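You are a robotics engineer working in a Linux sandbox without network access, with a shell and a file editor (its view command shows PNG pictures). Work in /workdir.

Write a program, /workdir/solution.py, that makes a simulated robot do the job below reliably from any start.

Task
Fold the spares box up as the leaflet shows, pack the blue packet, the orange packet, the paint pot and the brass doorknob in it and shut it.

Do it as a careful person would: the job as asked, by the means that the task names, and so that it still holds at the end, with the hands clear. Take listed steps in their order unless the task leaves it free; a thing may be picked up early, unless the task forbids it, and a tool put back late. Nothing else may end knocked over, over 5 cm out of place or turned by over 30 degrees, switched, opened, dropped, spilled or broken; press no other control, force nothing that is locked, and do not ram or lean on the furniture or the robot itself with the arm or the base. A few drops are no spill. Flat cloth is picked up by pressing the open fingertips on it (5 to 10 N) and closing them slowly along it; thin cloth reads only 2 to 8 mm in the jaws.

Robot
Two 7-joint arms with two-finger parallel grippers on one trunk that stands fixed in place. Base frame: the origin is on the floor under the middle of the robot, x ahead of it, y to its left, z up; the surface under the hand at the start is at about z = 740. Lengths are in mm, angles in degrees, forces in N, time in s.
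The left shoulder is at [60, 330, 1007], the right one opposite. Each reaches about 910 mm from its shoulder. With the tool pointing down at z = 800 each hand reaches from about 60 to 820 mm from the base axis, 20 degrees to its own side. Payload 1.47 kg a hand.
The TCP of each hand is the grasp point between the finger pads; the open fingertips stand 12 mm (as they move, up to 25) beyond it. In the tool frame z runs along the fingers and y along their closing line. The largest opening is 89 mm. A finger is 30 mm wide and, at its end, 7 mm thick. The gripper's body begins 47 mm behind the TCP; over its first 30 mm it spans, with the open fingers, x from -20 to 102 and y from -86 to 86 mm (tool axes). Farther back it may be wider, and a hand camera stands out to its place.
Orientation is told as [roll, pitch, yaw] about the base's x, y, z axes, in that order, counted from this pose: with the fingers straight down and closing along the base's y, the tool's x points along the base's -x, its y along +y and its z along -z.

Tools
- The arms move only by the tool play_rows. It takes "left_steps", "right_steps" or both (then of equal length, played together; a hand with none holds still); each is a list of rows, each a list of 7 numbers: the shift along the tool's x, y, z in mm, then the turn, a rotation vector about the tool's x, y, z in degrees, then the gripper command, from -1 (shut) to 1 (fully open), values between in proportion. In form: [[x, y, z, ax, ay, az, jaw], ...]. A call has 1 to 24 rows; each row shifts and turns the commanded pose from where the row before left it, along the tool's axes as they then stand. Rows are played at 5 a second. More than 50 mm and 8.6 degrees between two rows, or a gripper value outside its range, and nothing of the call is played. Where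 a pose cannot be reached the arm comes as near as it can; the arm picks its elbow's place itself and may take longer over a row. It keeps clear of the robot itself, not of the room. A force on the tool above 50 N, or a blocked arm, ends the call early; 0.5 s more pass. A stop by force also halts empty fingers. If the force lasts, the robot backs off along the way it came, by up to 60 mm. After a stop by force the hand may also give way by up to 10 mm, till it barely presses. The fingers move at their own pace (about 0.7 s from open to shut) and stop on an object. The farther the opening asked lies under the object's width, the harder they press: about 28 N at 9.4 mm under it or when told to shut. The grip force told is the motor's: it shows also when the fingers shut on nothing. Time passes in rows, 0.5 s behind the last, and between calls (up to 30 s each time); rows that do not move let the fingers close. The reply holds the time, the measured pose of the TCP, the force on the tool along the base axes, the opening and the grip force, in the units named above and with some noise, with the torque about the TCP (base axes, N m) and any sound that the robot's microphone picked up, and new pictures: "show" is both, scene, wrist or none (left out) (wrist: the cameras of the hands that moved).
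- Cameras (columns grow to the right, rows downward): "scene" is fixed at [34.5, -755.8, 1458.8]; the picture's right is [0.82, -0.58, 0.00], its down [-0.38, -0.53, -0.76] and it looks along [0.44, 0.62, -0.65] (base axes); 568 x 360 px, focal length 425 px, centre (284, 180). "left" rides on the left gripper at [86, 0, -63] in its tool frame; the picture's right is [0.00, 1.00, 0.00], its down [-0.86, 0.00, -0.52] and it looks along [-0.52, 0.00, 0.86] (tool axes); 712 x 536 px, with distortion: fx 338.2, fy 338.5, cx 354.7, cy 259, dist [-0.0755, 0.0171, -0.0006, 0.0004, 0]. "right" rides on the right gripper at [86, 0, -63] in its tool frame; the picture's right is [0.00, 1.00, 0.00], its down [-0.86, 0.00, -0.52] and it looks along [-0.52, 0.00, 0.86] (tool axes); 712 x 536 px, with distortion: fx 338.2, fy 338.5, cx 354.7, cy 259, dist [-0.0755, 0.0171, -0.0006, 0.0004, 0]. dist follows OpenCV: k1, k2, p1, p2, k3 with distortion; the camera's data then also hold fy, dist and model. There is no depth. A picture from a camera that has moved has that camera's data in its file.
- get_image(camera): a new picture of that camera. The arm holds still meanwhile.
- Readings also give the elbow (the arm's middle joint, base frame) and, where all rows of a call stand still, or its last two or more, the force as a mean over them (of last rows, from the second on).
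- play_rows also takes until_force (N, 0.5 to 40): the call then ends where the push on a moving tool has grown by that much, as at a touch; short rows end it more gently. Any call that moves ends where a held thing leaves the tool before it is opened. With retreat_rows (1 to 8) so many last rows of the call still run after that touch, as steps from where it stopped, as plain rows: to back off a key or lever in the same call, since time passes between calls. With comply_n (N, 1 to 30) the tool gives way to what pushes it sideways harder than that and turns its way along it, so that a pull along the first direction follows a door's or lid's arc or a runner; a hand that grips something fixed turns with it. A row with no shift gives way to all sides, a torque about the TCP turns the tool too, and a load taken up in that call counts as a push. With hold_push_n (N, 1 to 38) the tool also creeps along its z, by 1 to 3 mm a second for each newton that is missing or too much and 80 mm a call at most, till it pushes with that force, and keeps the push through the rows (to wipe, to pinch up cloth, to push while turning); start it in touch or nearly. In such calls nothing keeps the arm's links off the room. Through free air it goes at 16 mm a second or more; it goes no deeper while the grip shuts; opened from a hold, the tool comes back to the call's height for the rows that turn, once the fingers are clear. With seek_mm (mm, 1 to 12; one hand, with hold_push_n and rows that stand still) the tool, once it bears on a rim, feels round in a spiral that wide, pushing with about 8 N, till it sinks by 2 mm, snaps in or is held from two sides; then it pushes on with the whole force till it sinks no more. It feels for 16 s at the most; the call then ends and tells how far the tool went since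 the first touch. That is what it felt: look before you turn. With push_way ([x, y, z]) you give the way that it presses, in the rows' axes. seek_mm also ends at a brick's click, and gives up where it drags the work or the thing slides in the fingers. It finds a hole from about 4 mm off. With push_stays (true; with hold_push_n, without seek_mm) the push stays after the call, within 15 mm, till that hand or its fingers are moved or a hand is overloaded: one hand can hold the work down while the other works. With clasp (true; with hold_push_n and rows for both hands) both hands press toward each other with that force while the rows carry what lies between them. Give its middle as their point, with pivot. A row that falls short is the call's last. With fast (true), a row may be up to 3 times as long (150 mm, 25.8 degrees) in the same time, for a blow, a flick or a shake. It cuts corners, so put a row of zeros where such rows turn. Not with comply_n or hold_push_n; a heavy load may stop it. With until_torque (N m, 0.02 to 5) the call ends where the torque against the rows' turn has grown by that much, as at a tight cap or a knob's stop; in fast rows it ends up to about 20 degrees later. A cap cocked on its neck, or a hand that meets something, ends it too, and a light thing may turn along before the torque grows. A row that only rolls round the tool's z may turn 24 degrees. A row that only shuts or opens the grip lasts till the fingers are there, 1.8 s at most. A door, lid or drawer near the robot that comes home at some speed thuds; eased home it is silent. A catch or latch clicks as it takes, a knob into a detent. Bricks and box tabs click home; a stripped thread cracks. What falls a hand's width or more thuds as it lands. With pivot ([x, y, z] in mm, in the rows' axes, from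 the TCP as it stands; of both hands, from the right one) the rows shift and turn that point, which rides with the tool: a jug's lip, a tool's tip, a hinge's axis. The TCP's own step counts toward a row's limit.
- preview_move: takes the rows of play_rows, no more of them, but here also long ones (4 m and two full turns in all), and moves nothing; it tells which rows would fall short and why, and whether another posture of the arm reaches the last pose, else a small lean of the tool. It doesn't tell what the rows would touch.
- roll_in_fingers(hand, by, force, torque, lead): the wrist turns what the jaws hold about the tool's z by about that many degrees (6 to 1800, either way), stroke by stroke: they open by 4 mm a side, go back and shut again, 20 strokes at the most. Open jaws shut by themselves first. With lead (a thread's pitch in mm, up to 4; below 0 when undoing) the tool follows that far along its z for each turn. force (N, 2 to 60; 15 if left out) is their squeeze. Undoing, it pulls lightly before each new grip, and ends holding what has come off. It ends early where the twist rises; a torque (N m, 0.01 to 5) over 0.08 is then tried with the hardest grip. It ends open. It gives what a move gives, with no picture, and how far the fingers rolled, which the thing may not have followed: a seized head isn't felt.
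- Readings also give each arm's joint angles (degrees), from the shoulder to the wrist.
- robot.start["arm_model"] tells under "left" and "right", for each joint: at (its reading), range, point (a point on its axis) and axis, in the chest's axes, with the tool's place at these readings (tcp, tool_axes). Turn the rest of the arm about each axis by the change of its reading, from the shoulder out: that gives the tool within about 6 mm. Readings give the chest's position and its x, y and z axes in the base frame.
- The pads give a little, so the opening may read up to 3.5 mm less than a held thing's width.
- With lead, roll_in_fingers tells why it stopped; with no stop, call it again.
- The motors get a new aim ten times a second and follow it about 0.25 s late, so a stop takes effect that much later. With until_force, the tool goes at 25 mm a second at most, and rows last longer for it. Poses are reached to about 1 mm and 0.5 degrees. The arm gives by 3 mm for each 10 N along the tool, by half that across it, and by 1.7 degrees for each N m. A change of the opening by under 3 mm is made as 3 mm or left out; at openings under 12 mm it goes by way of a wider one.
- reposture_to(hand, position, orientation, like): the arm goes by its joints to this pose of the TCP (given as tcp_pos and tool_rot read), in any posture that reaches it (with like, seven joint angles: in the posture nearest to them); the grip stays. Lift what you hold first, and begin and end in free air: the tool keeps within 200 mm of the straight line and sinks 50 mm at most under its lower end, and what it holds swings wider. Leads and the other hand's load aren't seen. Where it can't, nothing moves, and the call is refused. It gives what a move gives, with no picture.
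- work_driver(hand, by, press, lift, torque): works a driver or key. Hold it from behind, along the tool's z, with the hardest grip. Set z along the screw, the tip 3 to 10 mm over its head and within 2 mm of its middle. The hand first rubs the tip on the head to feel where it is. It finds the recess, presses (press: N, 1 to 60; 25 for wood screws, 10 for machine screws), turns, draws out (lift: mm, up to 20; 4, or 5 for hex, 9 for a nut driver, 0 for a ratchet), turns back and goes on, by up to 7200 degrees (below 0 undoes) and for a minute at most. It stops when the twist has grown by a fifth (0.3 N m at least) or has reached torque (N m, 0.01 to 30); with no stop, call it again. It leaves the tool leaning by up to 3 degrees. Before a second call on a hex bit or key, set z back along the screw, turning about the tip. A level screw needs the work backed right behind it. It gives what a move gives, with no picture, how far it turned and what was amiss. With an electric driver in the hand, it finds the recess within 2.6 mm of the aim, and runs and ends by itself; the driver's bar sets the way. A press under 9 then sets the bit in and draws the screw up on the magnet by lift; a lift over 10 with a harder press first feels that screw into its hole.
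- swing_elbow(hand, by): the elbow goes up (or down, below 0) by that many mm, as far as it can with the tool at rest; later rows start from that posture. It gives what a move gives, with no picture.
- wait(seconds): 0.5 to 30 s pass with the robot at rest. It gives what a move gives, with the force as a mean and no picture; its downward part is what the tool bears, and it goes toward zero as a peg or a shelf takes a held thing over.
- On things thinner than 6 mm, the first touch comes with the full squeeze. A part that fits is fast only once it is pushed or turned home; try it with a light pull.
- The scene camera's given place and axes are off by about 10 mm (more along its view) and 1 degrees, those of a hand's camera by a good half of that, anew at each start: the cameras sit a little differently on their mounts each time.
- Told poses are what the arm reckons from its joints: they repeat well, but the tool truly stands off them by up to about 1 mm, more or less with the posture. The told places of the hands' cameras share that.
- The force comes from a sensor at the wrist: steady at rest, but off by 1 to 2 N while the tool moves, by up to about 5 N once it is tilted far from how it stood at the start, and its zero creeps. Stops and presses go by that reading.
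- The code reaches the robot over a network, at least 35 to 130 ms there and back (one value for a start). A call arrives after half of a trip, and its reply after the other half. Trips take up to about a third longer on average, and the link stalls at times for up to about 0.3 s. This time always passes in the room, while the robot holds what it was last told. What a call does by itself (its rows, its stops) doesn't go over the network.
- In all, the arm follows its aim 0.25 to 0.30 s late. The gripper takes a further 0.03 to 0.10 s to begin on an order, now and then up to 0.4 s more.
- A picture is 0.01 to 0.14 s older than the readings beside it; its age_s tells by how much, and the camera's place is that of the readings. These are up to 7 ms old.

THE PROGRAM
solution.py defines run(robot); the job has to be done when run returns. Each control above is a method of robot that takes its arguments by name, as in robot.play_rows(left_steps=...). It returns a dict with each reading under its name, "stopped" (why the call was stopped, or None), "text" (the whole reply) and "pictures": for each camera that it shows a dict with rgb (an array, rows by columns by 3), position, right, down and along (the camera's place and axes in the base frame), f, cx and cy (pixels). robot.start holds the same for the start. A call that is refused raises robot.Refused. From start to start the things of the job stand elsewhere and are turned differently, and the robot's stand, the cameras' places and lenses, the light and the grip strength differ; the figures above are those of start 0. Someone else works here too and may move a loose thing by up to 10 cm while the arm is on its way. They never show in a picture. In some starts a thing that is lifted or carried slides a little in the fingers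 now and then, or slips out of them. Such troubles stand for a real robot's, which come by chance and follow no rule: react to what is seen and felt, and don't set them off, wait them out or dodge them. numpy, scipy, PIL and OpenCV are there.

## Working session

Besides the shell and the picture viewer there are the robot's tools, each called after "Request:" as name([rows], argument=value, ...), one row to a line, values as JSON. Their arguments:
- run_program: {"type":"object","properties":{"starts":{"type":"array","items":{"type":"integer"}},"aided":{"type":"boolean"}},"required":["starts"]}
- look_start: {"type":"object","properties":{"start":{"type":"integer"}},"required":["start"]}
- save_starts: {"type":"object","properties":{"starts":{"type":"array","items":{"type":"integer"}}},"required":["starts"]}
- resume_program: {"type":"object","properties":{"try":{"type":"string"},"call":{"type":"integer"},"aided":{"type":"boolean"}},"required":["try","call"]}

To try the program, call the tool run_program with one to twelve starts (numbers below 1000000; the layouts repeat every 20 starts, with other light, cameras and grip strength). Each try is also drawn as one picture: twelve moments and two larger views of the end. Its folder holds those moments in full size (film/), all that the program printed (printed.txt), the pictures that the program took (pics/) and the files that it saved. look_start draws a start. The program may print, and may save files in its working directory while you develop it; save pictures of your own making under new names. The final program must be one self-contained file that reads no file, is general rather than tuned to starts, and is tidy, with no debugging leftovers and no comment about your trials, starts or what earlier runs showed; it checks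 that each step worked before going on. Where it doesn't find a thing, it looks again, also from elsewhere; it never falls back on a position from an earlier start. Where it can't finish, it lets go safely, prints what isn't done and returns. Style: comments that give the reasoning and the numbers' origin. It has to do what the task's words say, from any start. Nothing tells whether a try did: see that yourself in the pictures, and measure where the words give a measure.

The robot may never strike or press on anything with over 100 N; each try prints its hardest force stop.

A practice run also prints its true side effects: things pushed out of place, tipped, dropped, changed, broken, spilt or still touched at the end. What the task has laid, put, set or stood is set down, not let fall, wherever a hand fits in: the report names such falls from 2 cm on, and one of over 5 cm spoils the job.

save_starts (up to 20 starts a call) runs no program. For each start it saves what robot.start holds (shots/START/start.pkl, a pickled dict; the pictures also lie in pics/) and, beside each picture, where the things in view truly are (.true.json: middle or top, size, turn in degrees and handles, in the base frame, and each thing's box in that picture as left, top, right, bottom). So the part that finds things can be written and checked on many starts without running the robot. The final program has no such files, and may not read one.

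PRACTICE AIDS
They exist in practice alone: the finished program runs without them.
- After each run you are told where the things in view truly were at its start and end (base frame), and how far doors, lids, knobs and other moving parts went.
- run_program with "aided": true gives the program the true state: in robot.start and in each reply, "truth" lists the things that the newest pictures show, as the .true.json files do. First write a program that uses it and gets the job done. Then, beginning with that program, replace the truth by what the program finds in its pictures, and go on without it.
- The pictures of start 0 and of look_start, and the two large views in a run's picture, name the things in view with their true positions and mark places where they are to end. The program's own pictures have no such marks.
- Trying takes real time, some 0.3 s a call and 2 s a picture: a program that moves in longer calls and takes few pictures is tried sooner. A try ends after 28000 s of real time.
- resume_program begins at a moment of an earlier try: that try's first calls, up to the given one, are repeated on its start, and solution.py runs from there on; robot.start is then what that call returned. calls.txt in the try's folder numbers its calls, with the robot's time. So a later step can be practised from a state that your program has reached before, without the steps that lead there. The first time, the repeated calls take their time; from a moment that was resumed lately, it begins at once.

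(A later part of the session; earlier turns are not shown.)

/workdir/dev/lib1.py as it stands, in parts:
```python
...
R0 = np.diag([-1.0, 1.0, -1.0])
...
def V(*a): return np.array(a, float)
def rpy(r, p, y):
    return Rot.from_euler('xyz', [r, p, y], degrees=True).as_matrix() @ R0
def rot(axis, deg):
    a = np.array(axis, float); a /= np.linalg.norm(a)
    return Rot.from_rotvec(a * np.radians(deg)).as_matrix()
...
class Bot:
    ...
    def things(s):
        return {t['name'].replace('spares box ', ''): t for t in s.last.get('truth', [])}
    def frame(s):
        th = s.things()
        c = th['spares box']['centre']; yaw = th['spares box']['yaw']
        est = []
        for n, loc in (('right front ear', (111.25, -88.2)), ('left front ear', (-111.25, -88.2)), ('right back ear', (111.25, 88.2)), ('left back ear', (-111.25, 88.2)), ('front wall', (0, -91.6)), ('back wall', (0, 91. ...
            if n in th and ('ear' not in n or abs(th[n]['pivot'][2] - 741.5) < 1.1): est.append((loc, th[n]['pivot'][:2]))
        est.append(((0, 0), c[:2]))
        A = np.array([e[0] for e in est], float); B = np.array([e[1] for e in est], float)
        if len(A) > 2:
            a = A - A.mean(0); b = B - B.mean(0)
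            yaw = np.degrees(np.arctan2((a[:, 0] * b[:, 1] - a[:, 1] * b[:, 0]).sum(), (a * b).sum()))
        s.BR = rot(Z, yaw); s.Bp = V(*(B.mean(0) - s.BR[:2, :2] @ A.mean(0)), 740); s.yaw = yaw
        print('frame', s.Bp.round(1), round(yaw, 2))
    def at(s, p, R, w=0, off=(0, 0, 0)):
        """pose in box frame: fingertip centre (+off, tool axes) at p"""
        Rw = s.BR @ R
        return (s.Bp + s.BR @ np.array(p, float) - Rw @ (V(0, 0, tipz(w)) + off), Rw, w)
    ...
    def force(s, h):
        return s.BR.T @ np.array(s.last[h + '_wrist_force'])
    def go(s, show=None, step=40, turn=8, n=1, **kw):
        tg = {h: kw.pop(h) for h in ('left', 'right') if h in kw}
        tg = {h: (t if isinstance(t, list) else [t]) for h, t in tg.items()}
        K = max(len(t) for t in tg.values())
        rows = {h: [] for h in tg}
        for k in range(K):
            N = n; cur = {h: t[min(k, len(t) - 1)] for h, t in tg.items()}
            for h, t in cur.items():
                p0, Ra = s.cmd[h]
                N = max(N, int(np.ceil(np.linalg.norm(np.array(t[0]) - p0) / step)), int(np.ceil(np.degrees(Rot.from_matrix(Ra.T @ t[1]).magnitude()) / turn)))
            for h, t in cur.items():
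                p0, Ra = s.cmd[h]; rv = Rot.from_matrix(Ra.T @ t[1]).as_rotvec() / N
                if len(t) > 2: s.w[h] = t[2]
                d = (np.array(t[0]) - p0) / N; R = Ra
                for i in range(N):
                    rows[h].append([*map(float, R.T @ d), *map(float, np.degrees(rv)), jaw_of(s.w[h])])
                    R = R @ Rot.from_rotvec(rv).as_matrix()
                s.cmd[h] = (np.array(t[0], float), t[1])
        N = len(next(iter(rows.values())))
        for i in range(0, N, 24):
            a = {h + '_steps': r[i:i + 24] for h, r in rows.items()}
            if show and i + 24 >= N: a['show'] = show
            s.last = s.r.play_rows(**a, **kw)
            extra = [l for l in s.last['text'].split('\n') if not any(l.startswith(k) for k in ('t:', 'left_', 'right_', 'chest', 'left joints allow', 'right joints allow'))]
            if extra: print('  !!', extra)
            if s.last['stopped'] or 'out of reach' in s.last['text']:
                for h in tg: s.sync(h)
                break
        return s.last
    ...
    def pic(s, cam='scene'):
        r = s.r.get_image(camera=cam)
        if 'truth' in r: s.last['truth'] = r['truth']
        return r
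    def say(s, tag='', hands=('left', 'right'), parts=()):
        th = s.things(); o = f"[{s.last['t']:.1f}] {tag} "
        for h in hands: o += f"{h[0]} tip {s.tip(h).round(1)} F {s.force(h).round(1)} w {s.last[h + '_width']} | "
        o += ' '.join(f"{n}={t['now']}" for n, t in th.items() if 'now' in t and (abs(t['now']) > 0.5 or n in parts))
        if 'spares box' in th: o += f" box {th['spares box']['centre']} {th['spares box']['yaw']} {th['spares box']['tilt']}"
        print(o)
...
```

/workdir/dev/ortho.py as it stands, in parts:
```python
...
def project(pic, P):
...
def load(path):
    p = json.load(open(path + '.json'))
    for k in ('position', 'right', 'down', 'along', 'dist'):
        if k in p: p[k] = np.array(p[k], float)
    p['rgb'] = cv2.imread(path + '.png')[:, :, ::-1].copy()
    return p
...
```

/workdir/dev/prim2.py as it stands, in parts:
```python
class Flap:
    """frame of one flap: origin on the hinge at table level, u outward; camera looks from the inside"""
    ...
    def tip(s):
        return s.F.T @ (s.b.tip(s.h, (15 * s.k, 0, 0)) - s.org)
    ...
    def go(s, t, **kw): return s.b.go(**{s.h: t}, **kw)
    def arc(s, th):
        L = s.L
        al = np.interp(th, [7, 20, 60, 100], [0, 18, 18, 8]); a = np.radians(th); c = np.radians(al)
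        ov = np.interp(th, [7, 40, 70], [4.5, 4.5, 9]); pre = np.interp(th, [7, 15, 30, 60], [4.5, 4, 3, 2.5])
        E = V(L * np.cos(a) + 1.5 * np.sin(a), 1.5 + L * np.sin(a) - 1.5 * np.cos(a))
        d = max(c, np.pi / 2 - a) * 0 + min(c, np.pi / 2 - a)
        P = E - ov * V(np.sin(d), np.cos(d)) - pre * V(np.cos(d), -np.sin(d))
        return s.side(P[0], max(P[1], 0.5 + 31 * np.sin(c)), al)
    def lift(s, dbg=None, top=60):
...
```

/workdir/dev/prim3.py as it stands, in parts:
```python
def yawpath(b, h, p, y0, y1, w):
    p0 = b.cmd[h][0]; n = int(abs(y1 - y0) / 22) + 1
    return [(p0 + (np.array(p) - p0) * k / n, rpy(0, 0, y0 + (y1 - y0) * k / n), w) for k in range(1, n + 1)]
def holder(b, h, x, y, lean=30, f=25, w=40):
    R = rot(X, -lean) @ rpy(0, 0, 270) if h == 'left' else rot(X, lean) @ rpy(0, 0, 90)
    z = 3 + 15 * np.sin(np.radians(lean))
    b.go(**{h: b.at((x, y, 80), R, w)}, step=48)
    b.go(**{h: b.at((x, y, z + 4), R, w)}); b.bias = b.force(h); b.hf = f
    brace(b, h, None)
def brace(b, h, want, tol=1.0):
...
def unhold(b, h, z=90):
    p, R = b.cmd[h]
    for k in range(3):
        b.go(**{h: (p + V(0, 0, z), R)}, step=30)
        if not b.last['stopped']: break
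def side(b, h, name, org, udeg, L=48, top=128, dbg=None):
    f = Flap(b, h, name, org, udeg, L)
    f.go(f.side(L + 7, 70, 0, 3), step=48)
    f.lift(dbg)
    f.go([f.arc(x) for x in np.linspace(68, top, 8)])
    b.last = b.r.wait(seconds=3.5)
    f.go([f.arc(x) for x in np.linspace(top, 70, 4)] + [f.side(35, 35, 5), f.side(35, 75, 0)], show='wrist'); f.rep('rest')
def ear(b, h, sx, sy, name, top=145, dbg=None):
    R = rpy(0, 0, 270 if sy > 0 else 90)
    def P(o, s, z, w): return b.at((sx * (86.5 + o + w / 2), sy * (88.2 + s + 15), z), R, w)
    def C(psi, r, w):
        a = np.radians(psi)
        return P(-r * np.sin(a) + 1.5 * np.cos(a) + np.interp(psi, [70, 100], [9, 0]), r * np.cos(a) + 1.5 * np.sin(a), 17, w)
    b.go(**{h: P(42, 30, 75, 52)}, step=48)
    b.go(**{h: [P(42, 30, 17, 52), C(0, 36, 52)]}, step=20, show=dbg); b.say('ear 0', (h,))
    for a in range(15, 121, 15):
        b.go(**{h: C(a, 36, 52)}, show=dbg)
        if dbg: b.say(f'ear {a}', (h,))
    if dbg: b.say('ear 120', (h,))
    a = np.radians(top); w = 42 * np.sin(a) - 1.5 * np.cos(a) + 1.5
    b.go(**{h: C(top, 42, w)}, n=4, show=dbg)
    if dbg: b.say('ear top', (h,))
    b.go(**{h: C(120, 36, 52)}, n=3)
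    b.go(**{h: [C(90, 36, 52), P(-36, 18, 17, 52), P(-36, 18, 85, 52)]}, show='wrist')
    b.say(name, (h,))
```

```bash
cd /workdir; grep -v 'stopped in row' runs/015_start4/printed.txt | head -24 | cut -c1-200; cat runs/015_start4/calls.txt | tr '\n' ';' | sed 's/ s play_rows//g'
```

```text
frame [361.1  74.1 740. ] 2.58
  brace None [0. 0. 0.] bias [-0.7  0.1 -1.2] net [-5.5 -5.3 25.9] [ -0.3 -39.4   9.5] None
  brace (4, 0) [-0.9 -2.9  0. ] bias [-0.7  0.1 -1.2] net [-4.6 -0.3 25.9] [ -0.3 -39.5   9.5] None
[10.6] held l tip [126.1 170.9 187.6] F [ 0.1 -0.  -0.4] w 50.1 | r tip [ -0.3 -39.5   9.5] F [-5.3 -0.2 24.7] w 41.2 |  box [362.0, 74.0, 741.0] 3.0 0
  table [55.8  0.5  0.5] [ 0.1 -0.1 -0.2] [-5.3 -0.4 25. ] 0.0
  edge [50.3 -0.   0.8] [ 1.3 -0.5 -0.8] [-5.3 -0.3 24.8] 0.4
  du 1.0424368881068062 dz 0.49397504639637185
  pre [49.8 -0.   1.7] [ 7.5 -0.6 -0.5] [-5.4 -0.3 25. ] 1.6
  roll [48.8  1.   4.1] [ 6.3 -0.2 -1.8] [-5.6 -0.3 25.1] 7.3
  yaw [48.5  1.1  3.8] [ 5.5  0.4 -1.3] [-5.4 -0.5 25.4] 6.8
  level [47.5  0.8  0.9] [ 6.3 -1.  -2.2] [-5.5 -0.3 25. ] 6.9
  rest [36.3  0.3 74.3] [ 0.1  0.2 -0.5] [-5.3  0.1 24.5] 71.3
frame [360.7  74.7 740. ] 2.98
  brace (-4, 0) [-4.7 -0.   0. ] bias [-0.7  0.1 -1.2] net [-0.4  0.6 23.9] [ -1.3 -39.7   9.7] None
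frame [361.   74.7 740. ] 3.06
  table [56.6  0.2 -0.5] [ 0.1 -0.  -0.3] [ 2.7  0.1 26. ] 0.0
  edge [49.6  0.1 -0.2] [ 0.6  0.3 -0.5] [ 2.4 -0.  25.6] 0.0
  du 0.3335835710388153 dz -0.4574164031400869
  pre [48.5  0.1 -1.1] [11.8 -0.   4.9] [ 2.   0.1 25.6] -0.0
  roll [48.2 -0.1  1.4] [ 6.4  2.3 -1.9] [ 1.9 -0.  25.3] 6.0
  yaw [47.1 -0.9  1.3] [ 4.1  0.2 -2.1] [ 0.3 -0.3 24.1] 5.3
  level [46.2 -1.5 -2. ] [ 5.2 -0.6 -1.9] [ 0.3 -0.4 23.9] 3.8
  rest [35.8  0.  74. ] [0.1 0.1 0. ] [ 0.7 -0.1 24.8] 72.9
frame [362.8  74.6 740. ] 2.42
1 4.6;2 6.4;3 7.5;4 9.3;5 10.6;6 12.2;7 13.2;8 15.4;9 16.2;10 18.6;11 19.8;12 21.2;13 22.8;14 24.3;15 26.9;16 29.2;17 33.3 s wait;18 35.5;19 39.0;20 42.6;21 43.9;22 44.0 s get_image;23 45.1;24 46.1;25 48.1;26 49.0;27 51.3;28 52.6;29 53.8;30 55.7;31 57.1;32 60.2;33 62.5;34 66.6 s wait;35 68.9;36 72.3;37 73.7;38 76.5;39 77.4;40 78.3;41 79.1;42 80.0;43 80.8;44 81.7;45 82.5;46 83.7;47 85.1;48 86.4;49 88.0;50 88.1 s get_image;51 88.2 s get_image;
```

```bash
cd /workdir; cat > /tmp/o.py <<'EOF'
import sys; sys.path.insert(0,'dev')
from ortho import *
import json
th={t['name']:t for f in ('000_left','000_scene') for t in json.load(open(f'shots/0/pics/{f}.true.json'))['things']}
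for k,t in th.items():
    if 'pivot' in t: print(k,t['pivot'],t['axis'],t['centre'],t.get('handles'))
yaw=np.radians(11.4); c=np.array([423.8,-70.8])
s=0.4
xs=np.arange(150,-150,-s); ys=np.arange(370,-215,-s)
A,B=np.meshgrid(xs,ys,indexing='ij')
P=np.stack([c[0]+A*np.cos(yaw)-B*np.sin(yaw),c[1]+A*np.sin(yaw)+B*np.cos(yaw),np.full(A.shape,743.)],-1)
out=[]
for n in ('008','009'):
    p=load(f'runs/002_start0/pics/{n}_left'); u,v=project(p,P)
    im=cv2.remap(p['rgb'],u.astype('f4'),v.astype('f4'),cv2.INTER_CUBIC)
    for y in range(-200,370,20):
        j=int((370-y)/s); cv2.line(im,(j,0),(j,10),(255,0,0),1); cv2.putText(im,str(y),(j-12,22),0,.4,(255,0,0))
    for x in range(-140,150,20):
        i=int((150-x)/s); cv2.line(im,(0,i),(10,i),(255,0,0),1); cv2.putText(im,str(x),(12,i+4),0,.4,(255,0,0))
    out.append(im)
cv2.imwrite('a.png',np.vstack(out)[:,:,::-1])
EOF
python3 /tmp/o.py
```

```text
spares box right back ear [516.0, 37.0, 741.0] [0.98, 0.2, 0.0] [510.0, 63.0, 741.0] [[501.0, 83.0, 741.0]]
spares box right side [509.0, -54.0, 741.0] [0.2, -0.98, 0.0] [532.0, -49.0, 741.0] None
spares box back wall [406.0, 19.0, 741.0] [0.98, 0.2, 0.0] [401.0, 42.0, 741.0] None
spares box right lid wing [460.0, 167.0, 741.0] [0.2, -0.98, 0.0] [478.0, 174.0, 741.0] [[488.0, 187.0, 741.0]]
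spares box lid [396.0, 66.0, 741.0] [0.98, 0.2, 0.0] [379.0, 151.0, 741.0] None
spares box right front ear [550.0, -136.0, 741.0] [-0.98, -0.2, 0.0] [555.0, -165.0, 741.0] [[556.0, -188.0, 741.0]]
spares box front wall [442.0, -161.0, 741.0] [-0.98, -0.2, 0.0] [447.0, -185.0, 741.0] None
spares box left back ear [298.0, -7.0, 741.0] [0.98, 0.2, 0.0] [293.0, 20.0, 741.0] [[298.0, 42.0, 741.0]]
spares box left side [339.0, -88.0, 741.0] [-0.2, 0.98, 0.0] [315.0, -93.0, 741.0] None
```

View /workdir/a.png

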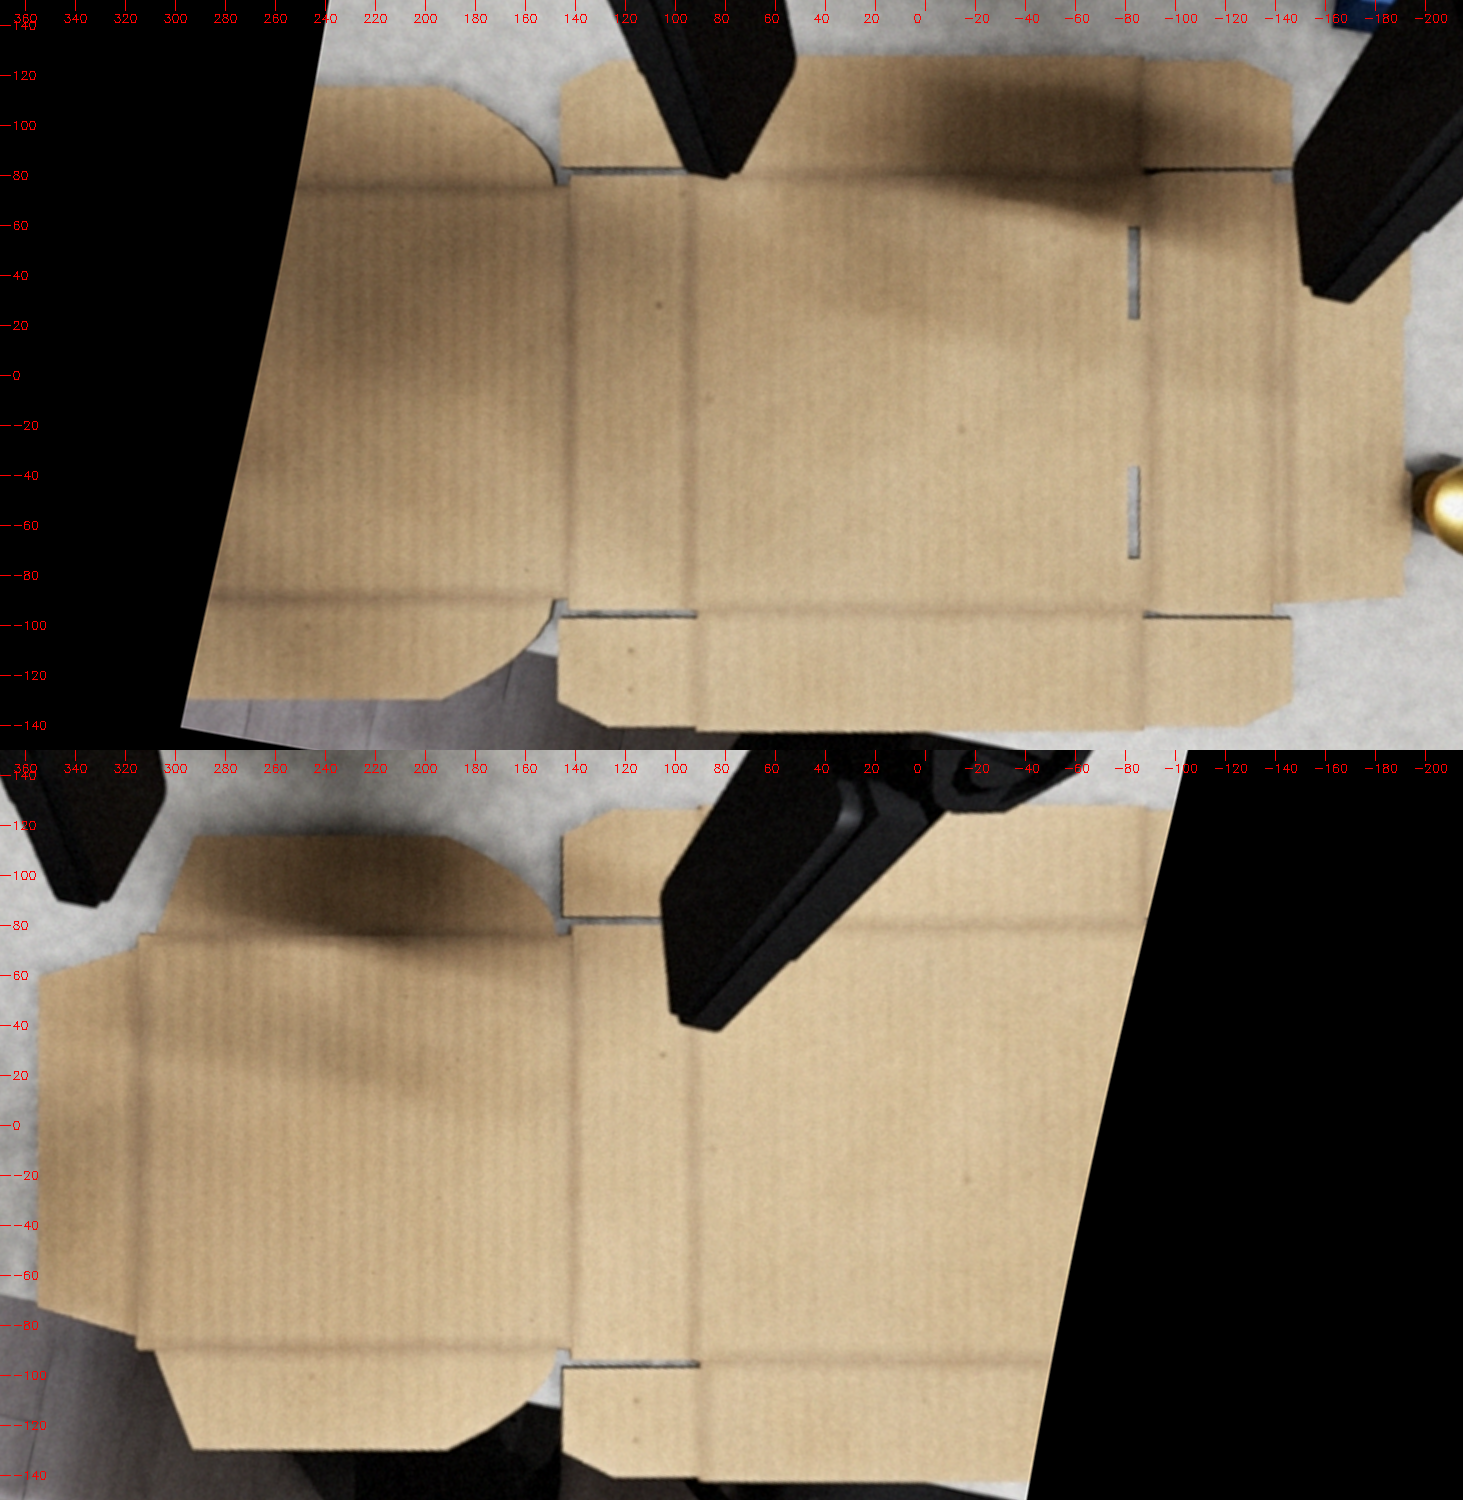

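```bash
cd /workdir; python3 - <<'EOF'
s=open('dev/prim3.py').read()
a=s.index('def ear(')
s=s[:a]+'''def ear(b, h, sx, sy, name, top=152, hold=2, dbg=None):
    R = rpy(0, 0, 270 if sy > 0 else 90)
    def P(o, s, z, w): return b.at((sx * (86.5 + o + w / 2), sy * (88.2 + s + 15), z), R, w)
    def C(psi, r, w):
        a = np.radians(psi)
        return P(-r * np.sin(a) + 1.5 * np.cos(a) + np.interp(psi, [70, 100], [9, 0]), r * np.cos(a) + 1.5 * np.sin(a), 17, w)
    b.go(**{h: P(42, 30, 75, 52)}, step=48)
    b.go(**{h: [P(42, 30, 17, 52)] + [C(a, 36, 52) for a in range(15, 121, 15)]}, step=20)
    a = np.radians(top); w = 42 * np.sin(a) - 1.5 * np.cos(a) + 1.5
    b.go(**{h: C(top, 42, w)}, n=4)
    b.go(**{h: C(top, 42, w)}, n=int(hold * 5) + 1, show=dbg)
    if dbg: b.say('ear top', (h,), only=name)
    b.go(**{h: [C(120, 36, 52)] * 2 + [C(90, 36, 52), P(-36, 24, 17, 52), P(-36, 24, 85, 52)]}, show='wrist')
    b.say(name, (h,), only=name)
'''
open('dev/prim3.py','w').write(s)
s=open('dev/lib1.py').read()
s=s.replace("def say(s, tag='', hands=('left', 'right'), parts=()):","def say(s, tag='', hands=('left', 'right'), parts=(), only=None):")
s=s.replace("if 'now' in t and (abs(t['now']) > 0.5 or n in parts))","if 'now' in t and (abs(t['now']) > 0.5 or n in parts) and (only is None or any(k in n for k in only.split(','))))")
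s=s.replace("if extra: print('  !!', extra)","if extra and not any('as much as was asked' in e for e in extra): print('  !!', [e[:160] for e in extra])")
s=s.replace("""int(np.ceil(np.degrees(Rot.from_matrix(Ra.T @ t[1]).magnitude()) / turn)))""","""int(np.ceil(np.degrees(np.linalg.norm(rv0 := Rot.from_matrix(Ra.T @ t[1]).as_rotvec())) / (23.5 if turn == 8 and np.abs(rv0[:2]).max() < 1e-7 else turn))))""")
s=s.replace("        print('frame', s.Bp.round(1), round(yaw, 2))","        print('frame', s.Bp.round(1), round(yaw, 2))\n    def look(s, cam):\n        s.pic(cam); s.frame()")
s=s.replace("""            if n in th and ('ear' not in n or abs(th[n]['pivot'][2] - 741.5) < 1.1)""","""            if n in th and ('ear' not in n or abs(th[n]['pivot'][2] - 741.5) < 1.1) and (n not in ('lid', 'lid flap'))""")
open('dev/lib1.py','w').write(s)
EOF
cat dev/lib1.py dev/prim2.py dev/prim3.py > solution.py; cat >> solution.py <<'EOF'
def run(robot):
    b = Bot(robot); b.w = {'left': 52, 'right': 40}; b.look('right')
    b.cmd['left'] = (b.cmd['left'][0], b.BR @ rpy(0, 0, 270))
    ear(b, 'left', 1, 1, 'right back ear', dbg='wrist')
    unhold(b, 'right')
    b.go(right=b.at((0, -150, 90), rpy(0, 0, 90), 52))
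    holder(b, 'left', 0, 55); brace(b, 'left', (0, -3)); b.look('left')
    ear(b, 'right', -1, -1, 'left front ear', dbg='wrist')
    ear(b, 'right', 1, -1, 'right front ear', dbg='wrist')
    b.go(right=yawpath(b, 'right', b.at((0, -210, 90), R0)[0], 90, 270, 40)); b.look('right')
    f = Flap(b, 'right', 'front wall', (0, -91.6), -90, 100.4); f.W = 40
    f.go(f.side(107, 70, 0, 3), step=48)
    f.lift('wrist', 12)
    for th in (18, 24, 36, 48, 60, 72, 84):
        f.go([f.arc(x) for x in np.linspace(th - 6, th, 3)], show='wrist'); b.say(th, ('right',), only='wall,front ear')
    f.go([f.arc(x) for x in np.linspace(84, 40, 6)] + [f.side(110, 60, 0), f.side(110, 120, 0)], show='wrist'); b.say('rest', ('right',))
    b.pic('left'); b.pic('scene'); b.say('end')
EOF
```

```text
(no output)
```

Request:
resume_program(try="runs/015_start4", call=49, aided=true)

```text
start 4: the program crashed; ended at 131 s after 25 calls; force stops 0; side effects: spares box is still touched; picture: runs/016_start4/film.png
truly, at the start (base frame, mm): spares box middle [361.0, 74.0, 741.0], turned 3.0 degrees; blue packet middle [402.0, -390.0, 751.0], turned 38.0 degrees; spares box inside top [361.0, 76.0, 743.0], turned 3.0 degrees; orange packet middle [581.0, -309.0, 752.0], turned 142.0 degrees; paint pot middle [476.0, -292.0, 758.0], turned -107.0 degrees; brass doorknob middle [450.0, -218.0, 755.0], turned 112.0 degrees; spares box right front ear middle [477.0, -38.0, 741.0], turned to -0.0 degrees (shut 90.0, open 0.0); spares box right side middle [472.0, 79.0, 741.0], turned to 0.0 degrees (shut 90.0, open 0.0); spares box front wall middle [366.0, -42.0, 741.0], turned to -0.0 degrees (shut 90.0, open 0.0); spares box wall top middle [368.0, -69.0,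 741.0], turned to -0.0 degrees (shut 90.0, open 0.0); spares box inner wall middle [369.0, -96.0, 741.0], turned to 0.0 degrees (shut 90.0, open 0.0); spares box right back ear middle [466.0, 194.0, 741.0], turned to 0.0 degrees (shut 90.0, open 0.0); spares box left front ear middle [256.0, -48.0, 741.0], turned to -0.0 degrees (shut 90.0, open 0.0); spares box back wall middle [356.0, 190.0, 741.0], turned to -0.0 degrees (shut 90.0, open 0.0); spares box left side middle [251.0, 69.0, 741.0], turned to 0.0 degrees (shut 90.0, open 0.0); spares box left back ear middle [246.0, 184.0, 741.0], turned to 0.0 degrees (shut 90.0, open 0.0)
truly, at the end (base frame, mm): spares box middle [363.0, 73.0, 741.0], turned 2.0 degrees; blue packet middle [402.0, -390.0, 751.0], turned 38.0 degrees; spares box inside top [363.0, 75.0, 743.0], turned 2.0 degrees; paint pot middle [476.0, -292.0, 758.0], turned -107.0 degrees; brass doorknob middle [450.0, -218.0, 755.0], turned 112.0 degrees; spares box back wall middle [358.0, 189.0, 741.0], turned to 0.0 degrees (shut 90.0, open 0.0); spares box right back ear middle [428.0, 167.0, 773.0], turned to 84.6 degrees (shut 90.0, open 0.0); spares box left back ear middle [290.0, 166.0, 772.0], turned to 73.0 degrees (shut 90.0, open 0.0); spares box right front ear middle [433.0, -14.0, 773.0], turned to 86.9 degrees (shut 90.0, open 0.0); spares box right side middle [457.0, 77.0, 764.0], turned to 71.6 degrees (shut 90.0, open 0.0); spares box left side middle [270.0, 69.0, 765.0], turned to 73.0 degrees (shut 90.0, open 0.0); spares box front wall middle [368.0, -43.0, 742.0], turned to 0.0 degrees (shut 90.0, open 0.0); spares box wall top middle [369.0, -70.0, 742.0], turned to -0.0 degrees (shut 90.0, open 0.0); spares box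 inner wall middle [370.0, -97.0, 742.0], turned to -0.0 degrees (shut 90.0, open 0.0); spares box lid middle [354.0, 299.0, 741.0], turned to -0.0 degrees (shut 90.0, open 0.0); spares box left front ear middle [301.0, -20.0, 773.0], turned to 85.5 degrees (shut 90.0, open 0.0)
truly, parts that move: spares box right front ear turns from 90 (shut) to 0 (open) degrees: -0 at the start, -0 to 154.2 on the way, 86.9 at the end; spares box right side turns from 90 (shut) to 0 (open) degrees: 0 at the start, 0 to 125.6 on the way, 71.6 at the end; spares box front wall turns from 90 (shut) to 0 (open) degrees: -0 at the start, -0 to -0 on the way, 0 at the end; spares box wall top turns from 90 (shut) to 0 (open) degrees: -0 at the start, -0 to -0 on the way, -0 at the end; spares box inner wall turns from 90 (shut) to 0 (open) degrees: 0 at the start, 0 to 0 on the way, -0 at the end; spares box right back ear turns from 90 (shut) to 0 (open) degrees: 0 at the start, 0 to 152.2 on the way, 84.6 at the end; spares box left front ear turns from 90 (shut) to 0 (open) degrees: -0 at the start, -0 to 152.3 on the way, 85.5 at the end; spares box back wall turns from 90 (shut) to 0 (open) degrees: -0 at the start, -0 to -0 on the way, 0 at the end
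frame [362.8  74.6 740. ] 2.42
[97.5] ear top l tip [76.8 66.2 16.9] F [ 0.7 -0.  -1. ] w 22.8 | right back ear=152.2 box [363.0, 75.0, 741.0] 2.0 0
[99.3] right back ear l tip [ 76.5 126.4  85.3] F [ 0.   0.  -0.3] w 51.6 | right back ear=85.6 box [363.0, 75.0, 741.0] 2.0 0
  !! ['stopped in row 3 (right hand): the held thing left the tool; the commanded pose is now the measured one']
  brace None [0. 0. 0.] bias [ 0.1 -0.1 -0.6] net [-4.   3.8 26.5] [ 1.  54.4  9.8] None
  brace (0, -3) [-2.2  0.4  0. ] bias [ 0.1 -0.1 -0.6] net [-2.2  2.7 26. ] [ 0.8 54.3  9.8] None
frame [362.8  73.4 740. ] 2.42
[117.8] ear top r tip [-77.2 -67.2  17.3] F [-1.1 -0.4 -0.1] w 22.8 | left front ear=152.2 box [363.0, 73.0, 741.0] 2.0 0
[119.7] left front ear r tip [ -76.8 -127.8   84.5] F [0.1 0.1 0.2] w 51.6 | left front ear=85.5 box [363.0, 73.0, 741.0] 2.0 0
[129.2] ear top r tip [ 77.3 -67.3  17.3] F [ 2.1 -2.1 -0.5] w 21.2 | right front ear=154.2 box [363.0, 73.0, 741.0] 2.0 0
[131.2] right front ear r tip [  76.5 -128.1   85. ] F [-0.  -0.3  0. ] w 52.0 | right front ear=86.9 box [363.0, 73.0, 741.0] 2.0 0
Traceback (most recent call last):
  File "solution.py", line 209, in run
    b.go(right=yawpath(b, 'right', b.at((0, -210, 90), R0)[0], 90, 270, 40)); b.look('right')
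    ~~~~^^^^^^^^^^^^^^^^^^^^^^^^^^^^^^^^^^^^^^^^^^^^^^^^^^^^^^^^^^^^^^^^^^^^
  File "solution.py", line 75, in go
    s.last = s.r.play_rows(**a, **kw)
             ~~~~~~~~~~~~~^^^^^^^^^^^
Refused: row 1 steps farther than a row can; nothing moved
```

```bash
cd /workdir; head -24 runs/016_start4/printed.txt | cut -c1-200; cat runs/016_start4/calls.txt | tail -n +49 | tr '\n' ';' | sed 's/ s play_rows//g'
```

```text
frame [362.8  74.6 740. ] 2.42
[97.5] ear top l tip [76.8 66.2 16.9] F [ 0.7 -0.  -1. ] w 22.8 | right back ear=152.2 box [363.0, 75.0, 741.0] 2.0 0
[99.3] right back ear l tip [ 76.5 126.4  85.3] F [ 0.   0.  -0.3] w 51.6 | right back ear=85.6 box [363.0, 75.0, 741.0] 2.0 0
  !! ['stopped in row 3 (right hand): the held thing left the tool; the commanded pose is now the measured one']
  brace None [0. 0. 0.] bias [ 0.1 -0.1 -0.6] net [-4.   3.8 26.5] [ 1.  54.4  9.8] None
  brace (0, -3) [-2.2  0.4  0. ] bias [ 0.1 -0.1 -0.6] net [-2.2  2.7 26. ] [ 0.8 54.3  9.8] None
frame [362.8  73.4 740. ] 2.42
[117.8] ear top r tip [-77.2 -67.2  17.3] F [-1.1 -0.4 -0.1] w 22.8 | left front ear=152.2 box [363.0, 73.0, 741.0] 2.0 0
[119.7] left front ear r tip [ -76.8 -127.8   84.5] F [0.1 0.1 0.2] w 51.6 | left front ear=85.5 box [363.0, 73.0, 741.0] 2.0 0
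[129.2] ear top r tip [ 77.3 -67.3  17.3] F [ 2.1 -2.1 -0.5] w 21.2 | right front ear=154.2 box [363.0, 73.0, 741.0] 2.0 0
[131.2] right front ear r tip [  76.5 -128.1   85. ] F [-0.  -0.3  0. ] w 52.0 | right front ear=86.9 box [363.0, 73.0, 741.0] 2.0 0
Traceback (most recent call last):
  File "solution.py", line 209, in run
    b.go(right=yawpath(b, 'right', b.at((0, -210, 90), R0)[0], 90, 270, 40)); b.look('right')
    ~~~~^^^^^^^^^^^^^^^^^^^^^^^^^^^^^^^^^^^^^^^^^^^^^^^^^^^^^^^^^^^^^^^^^^^^
  File "solution.py", line 75, in go
    s.last = s.r.play_rows(**a, **kw)
             ~~~~~~~~~~~~~^^^^^^^^^^^
49 88.0;50 88.1 s get_image;51 89.9;52 93.2;53 94.6;54 97.5;55 99.3;56 100.4;57 101.4;58 103.0;59 104.5;60 105.5;61 107.3;62 108.6;63 108.7 s get_image;64 110.3;65 113.5;66 115.0;67 117.8;68 119.7;69 121.7;70 124.9;71 126.3;72 129.2;73 131.2;
```

```bash
cd /workdir; sed -i 's/and np.abs(rv0\[:2\]).max() < 1e-7 else turn/and np.abs(rv0[:2]).max() < 1e-7 and np.linalg.norm(np.array(t[0]) - p0) < 1e-6 else turn/' dev/lib1.py
cat dev/lib1.py dev/prim2.py dev/prim3.py > solution.py; cat >> solution.py <<'EOF'
def run(robot):
    b = Bot(robot); b.w = {'left': 40, 'right': 52}; b.look('right')
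    b.go(right=b.at((0, -215, 90), rpy(0, 0, 90), 40))
    b.go(right=[b.at((0, -215, 90), rpy(0, 0, a), 40) for a in (180, 270)]); b.look('right')
    f = Flap(b, 'right', 'front wall', (0, -91.6), -90, 100.4); f.W = 40
    f.go(f.side(107, 70, 0, 3), step=48)
    f.lift('wrist', 12)
    for th in (18, 24, 36, 48, 60, 72, 84):
        f.go([f.arc(x) for x in np.linspace(th - 6, th, 3)], show='wrist'); b.say(th, ('right',), only='wall,front ear')
    f.go([f.arc(x) for x in np.linspace(84, 40, 6)] + [f.side(110, 60, 0), f.side(110, 120, 0)], show='wrist'); b.say('rest', ('right',))
    b.pic('left'); b.pic('scene'); b.say('end')
EOF
```

```text
(no output)
```

Request:
resume_program(try="runs/016_start4", call=73, aided=true)

```text
start 4: the program ran to its end; ended at 160 s after 24 calls; force stops 0; side effects: spares box is still touched; picture: runs/017_start4/film.png
truly, at the start (base frame, mm): spares box middle [361.0, 74.0, 741.0], turned 3.0 degrees; blue packet middle [402.0, -390.0, 751.0], turned 38.0 degrees; spares box inside top [361.0, 76.0, 743.0], turned 3.0 degrees; orange packet middle [581.0, -309.0, 752.0], turned 142.0 degrees; paint pot middle [476.0, -292.0, 758.0], turned -107.0 degrees; brass doorknob middle [450.0, -218.0, 755.0], turned 112.0 degrees; spares box right front ear middle [477.0, -38.0, 741.0], turned to -0.0 degrees (shut 90.0, open 0.0); spares box right side middle [472.0, 79.0, 741.0], turned to 0.0 degrees (shut 90.0, open 0.0); spares box front wall middle [366.0, -42.0, 741.0], turned to -0.0 degrees (shut 90.0, open 0.0); spares box wall top middle [368.0, -69.0, 741.0], turned to -0.0 degrees (shut 90.0, open 0.0); spares box inner wall middle [369.0, -96.0, 741.0], turned to 0.0 degrees (shut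 90.0, open 0.0); spares box right back ear middle [466.0, 194.0, 741.0], turned to 0.0 degrees (shut 90.0, open 0.0); spares box left front ear middle [256.0, -48.0, 741.0], turned to -0.0 degrees (shut 90.0, open 0.0); spares box back wall middle [356.0, 190.0, 741.0], turned to -0.0 degrees (shut 90.0, open 0.0); spares box left side middle [251.0, 69.0, 741.0], turned to 0.0 degrees (shut 90.0, open 0.0); spares box left back ear middle [246.0, 184.0, 741.0], turned to 0.0 degrees (shut 90.0, open 0.0)
truly, at the end (base frame, mm): spares box middle [363.0, 73.0, 741.0], turned 2.0 degrees; blue packet middle [402.0, -390.0, 751.0], turned 38.0 degrees; spares box inside top [363.0, 75.0, 743.0], turned 2.0 degrees; orange packet middle [581.0, -309.0, 752.0], turned 142.0 degrees; paint pot middle [476.0, -292.0, 758.0], turned -107.0 degrees; brass doorknob middle [450.0, -218.0, 755.0], turned 112.0 degrees; spares box back wall middle [359.0, 189.0, 741.0], turned to 0.0 degrees (shut 90.0, open 0.0); spares box right back ear middle [428.0, 166.0, 773.0], turned to 84.6 degrees (shut 90.0, open 0.0); spares box left back ear middle [291.0, 166.0, 772.0], turned to 73.0 degrees (shut 90.0, open 0.0); spares box left side middle [270.0, 69.0, 765.0], turned to 73.0 degrees (shut 90.0, open 0.0); spares box right side middle [457.0, 77.0, 764.0], turned to 71.6 degrees (shut 90.0, open 0.0); spares box inner wall middle [370.0, -81.0, 788.0], turned to 1.4 degrees (shut 90.0, open 0.0); spares box wall top middle [369.0, -60.0, 772.0], turned to 1.4 degrees (shut 90.0, open 0.0); spares box lid middle [354.0, 299.0, 741.0], turned to -0.0 degrees (shut 90.0, open 0.0); spares box front wall middle [368.0, -38.0, 756.0], turned to 35.8 degrees (shut 90.0, open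 0.0); spares box right front ear middle [433.0, -14.0, 773.0], turned to 86.9 degrees (shut 90.0, open 0.0)
truly, parts that move: spares box right front ear turns from 90 (shut) to 0 (open) degrees: -0 at the start, -0 to 154.2 on the way, 86.9 at the end; spares box right side turns from 90 (shut) to 0 (open) degrees: 0 at the start, 0 to 89.5 on the way, 71.6 at the end; spares box front wall turns from 90 (shut) to 0 (open) degrees: -0 at the start, -0 to 76.1 on the way, 35.8 at the end; spares box wall top turns from 90 (shut) to 0 (open) degrees: -0 at the start, -0 to 10.3 on the way, 1.4 at the end; spares box inner wall turns from 90 (shut) to 0 (open) degrees: 0 at the start, 0 to 9.2 on the way, 1.4 at the end; spares box right back ear turns from 90 (shut) to 0 (open) degrees: 0 at the start, 0 to 152.2 on the way, 84.6 at the end; spares box left front ear turns from 90 (shut) to 0 (open) degrees: -0 at the start, -0 to 152.3 on the way, 85.5 at the end; spares box back wall turns from 90 (shut) to 0 (open) degrees: -0 at the start, -0 to -0 on the way, 0 at the end
frame [363.  73. 740.] 2.57
frame [363.2  72.8 740. ] 2.57
  table [ 1.081e+02 -2.000e-01 -1.000e-01] [0.1 0.1 0.1] [-1.3 -1.7 25.1] 0.0
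  edge [ 1.056e+02 -2.000e-01 -1.000e-01] [0.1 0.2 0. ] [-1.2 -1.6 24.8] 0.0
  du 3.9429736604621155 dz -0.08877434122996421
  pre [102.2   0.6  -0. ] [ 3.5  0.  -0.1] [-1.1 -1.6 24.6] 0.0
  roll [102.3   0.7   2.2] [3.1 1.2 0.5] [-1.4 -1.5 24.7] 2.0
  yaw [102.    0.3   2.1] [3.4 0.3 0.5] [-1.3 -1.5 24.8] 2.0
  level [100.9   0.3   0.2] [ 4.7 -0.4  0.9] [-1.4 -1.5 24.7] 2.1
  12 [98.4  0.3 16.5] [ 2.5 -0.2 -0.8] [-1.8 -1.8 24.7] 7.5
[149.5] 18 r tip [   0.7 -201.5   23.5] F [-0.6 -2.2 -1.6] w 40.0 | inner wall=5.8 wall top=6.7 front wall=11.5 right front ear=86.9 left front ear=85.5 box [363.0, 73.0, 741.0] 2.0 0
[150.8] 24 r tip [   0.5 -197.9   32.3] F [-1.1 -1.7 -1.7] w 40.0 | inner wall=7.4 wall top=8.5 front wall=15.1 right front ear=86.9 left front ear=85.5 box [363.0, 73.0, 741.0] 2.0 0
[152.1] 36 r tip [   0.6 -188.1   51.2] F [-0.5 -2.1 -1.2] w 40.0 | inner wall=8.0 wall top=9.2 front wall=26.5 right front ear=86.9 left front ear=85.5 box [363.0, 73.0, 741.0] 2.0 0
[153.3] 48 r tip [   0.7 -175.    66.4] F [-0.5 -4.   0.8] w 40.0 | inner wall=8.6 wall top=9.8 front wall=37.6 right front ear=86.9 left front ear=85.5 box [363.0, 73.0, 741.0] 2.0 0
[154.6] 60 r tip [   0.2 -157.    76.4] F [-0.5 -2.  -0.5] w 40.0 | inner wall=9.2 wall top=10.3 front wall=49.4 right front ear=86.9 left front ear=85.5 box [363.0, 73.0, 741.0] 2.0 0
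[155.8] 72 r tip [   0.6 -138.    84.3] F [-0.6 -1.9 -0.8] w 40.0 | inner wall=7.7 wall top=8.7 front wall=63.4 right front ear=86.9 left front ear=85.5 box [363.0, 73.0, 741.0] 2.0 0
[157.1] 84 r tip [   0.8 -119.5   89.4] F [-0.4 -1.4  0.3] w 40.0 | inner wall=7.0 wall top=7.9 front wall=76.1 right front ear=86.9 left front ear=85.5 box [363.0, 73.0, 741.0] 2.0 0
[160.1] rest r tip [   0.5 -220.8  119.9] F [-0.1 -0.4 -0.6] w 40.0 | right back ear=84.6 left back ear=73.0 left side=73.0 right side=71.6 inner wall=1.4 wall top=1.4 front wall=35.8 right front ear=86.9 left front ear=85.5 box [363.0, 73.0, 741.0] 2.0 0
[160.1] end l tip [ 0.7 55.7  9.8] F [-1.3  1.6 24.7] w 40.8 | r tip [   0.5 -220.8  119.9] F [-0.1 -0.4 -0.6] w 40.0 | right back ear=84.6 left back ear=73.0 left side=73.0 right side=71.6 inner wall=1.4 wall top=1.4 front wall=35.8 right front ear=86.9 box [363.0, 73.0, 741.0] 2.0 0
```

```bash
cd /workdir; head -10 runs/017_start4/printed.txt | cut -c1-200; cat runs/017_start4/calls.txt | tail -n +73 | tr '\n' ';' | sed 's/ s play_rows//g'; ls runs/017_start4/pics | tail -8
```

```text
frame [363.  73. 740.] 2.57
frame [363.2  72.8 740. ] 2.57
  table [ 1.081e+02 -2.000e-01 -1.000e-01] [0.1 0.1 0.1] [-1.3 -1.7 25.1] 0.0
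  edge [ 1.056e+02 -2.000e-01 -1.000e-01] [0.1 0.2 0. ] [-1.2 -1.6 24.8] 0.0
  du 3.9429736604621155 dz -0.08877434122996421
  pre [102.2   0.6  -0. ] [ 3.5  0.  -0.1] [-1.1 -1.6 24.6] 0.0
  roll [102.3   0.7   2.2] [3.1 1.2 0.5] [-1.4 -1.5 24.7] 2.0
  yaw [102.    0.3   2.1] [3.4 0.3 0.5] [-1.3 -1.5 24.8] 2.0
  level [100.9   0.3   0.2] [ 4.7 -0.4  0.9] [-1.4 -1.5 24.7] 2.1
  12 [98.4  0.3 16.5] [ 2.5 -0.2 -0.8] [-1.8 -1.8 24.7] 7.5
73 131.2;74 131.3 s get_image;75 132.9;76 135.1;77 135.2 s get_image;78 136.1;79 137.1;80 139.2;81 140.1;82 141.5;83 142.8;84 144.0;85 145.8;86 147.3;87 148.3;88 149.5;89 150.8;90 152.1;91 153.3;92 154.6;93 155.8;94 157.1;95 160.1;96 160.2 s get_image;97 160.4 s get_image;119_right.json
119_right.png
120_right.json
120_right.png
122_left.json
122_left.png
123_scene.json
123_scene.png
```

```bash
cd /workdir; cat > dev/prim4.py <<'EOF'
def e(t): return V(np.cos(np.radians(t)), np.sin(np.radians(t)))
class Front:
    def __init__(s, b, h='right'):
        s.b, s.h = b, h; s.F = rot(Z, -90); s.org = V(0, -91.6, 0); s.Rh = rpy(0, 0, 270)
    def pose(s, uz, al, w, off=(0, 0, 0)):
        return s.b.at(s.org + s.F @ V(uz[0], 0, uz[1]), s.F @ rot(Y, al) @ s.Rh, w, off)
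    def pinch(s, th, phi, w, g=18, share=0.5):
        P = V(0, 1.5) + 48.1 * e(th) + 6.8 * e(th + phi * share) + g * e(th + phi)
        return s.pose(P, 90 - th - phi, w)
    def outer(s, uz, al, w):
        """outer fingertip's pad edge at uz"""
        return s.pose(V(*uz) - w / 2 * e(-al), al, w)
    def go(s, t, **kw): return s.b.go(**{s.h: t}, **kw)
    def rep(s, tag):
        th = s.b.things(); f = s.F.T @ s.b.force(s.h); t = s.F.T @ (s.b.tip(s.h) - s.org)
        print(f"[{s.b.last['t']:.0f}] {tag} tip {t[0]:.1f} {t[2]:.1f} F {f[0]:.1f} {f[2]:.1f} w {s.b.last[s.h + '_width']}", *[th.get(n, {}).get('now') for n in ('front wall', 'wall top', 'inner wall', 'left front ear', 'right front ear', 'left side', 'right side')], th.get('spares box', {}).get('centre'))
EOF
cat dev/lib1.py dev/prim2.py dev/prim3.py dev/prim4.py > solution.py; cat >> solution.py <<'EOF'
def run(robot):
    b = Bot(robot); b.w = {'left': 40, 'right': 40}; b.look('right')
    f = Front(b)
    b.go(right=b.at((0, -220, 120), rpy(0, 0, 270), 40)); b.go(right=b.at((0, -220, 120), rpy(0, 0, 180), 40))
    f.go([f.pinch(36, 3, 30, 75), f.pinch(36, 3, 30)], show='wrist'); f.rep('at')
    f.go(f.pinch(36, 3, 0), n=3, show='wrist'); f.rep('grip')
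    for th, phi in ((30, 15), (24, 30), (18, 45), (12, 60), (10, 75), (8, 90), (8, 105), (8, 118)):
        f.go(f.pinch(th, phi, 0), turn=4, show='wrist'); f.rep((th, phi))
    b.pic('left'); b.pic('scene')
    b.r.wait(seconds=3)
    f.go([f.pinch(15, 90, 0), f.pinch(30, 60, 0)], turn=6, show='wrist'); f.rep('back')
    f.go(f.pinch(30, 60, 50), n=3); f.go(f.pinch(30, 60, 50, 70), show='wrist'); f.rep('free')
    b.pic('left'); b.pic('scene'); b.say('end')
EOF
```

```text
(no output)
```

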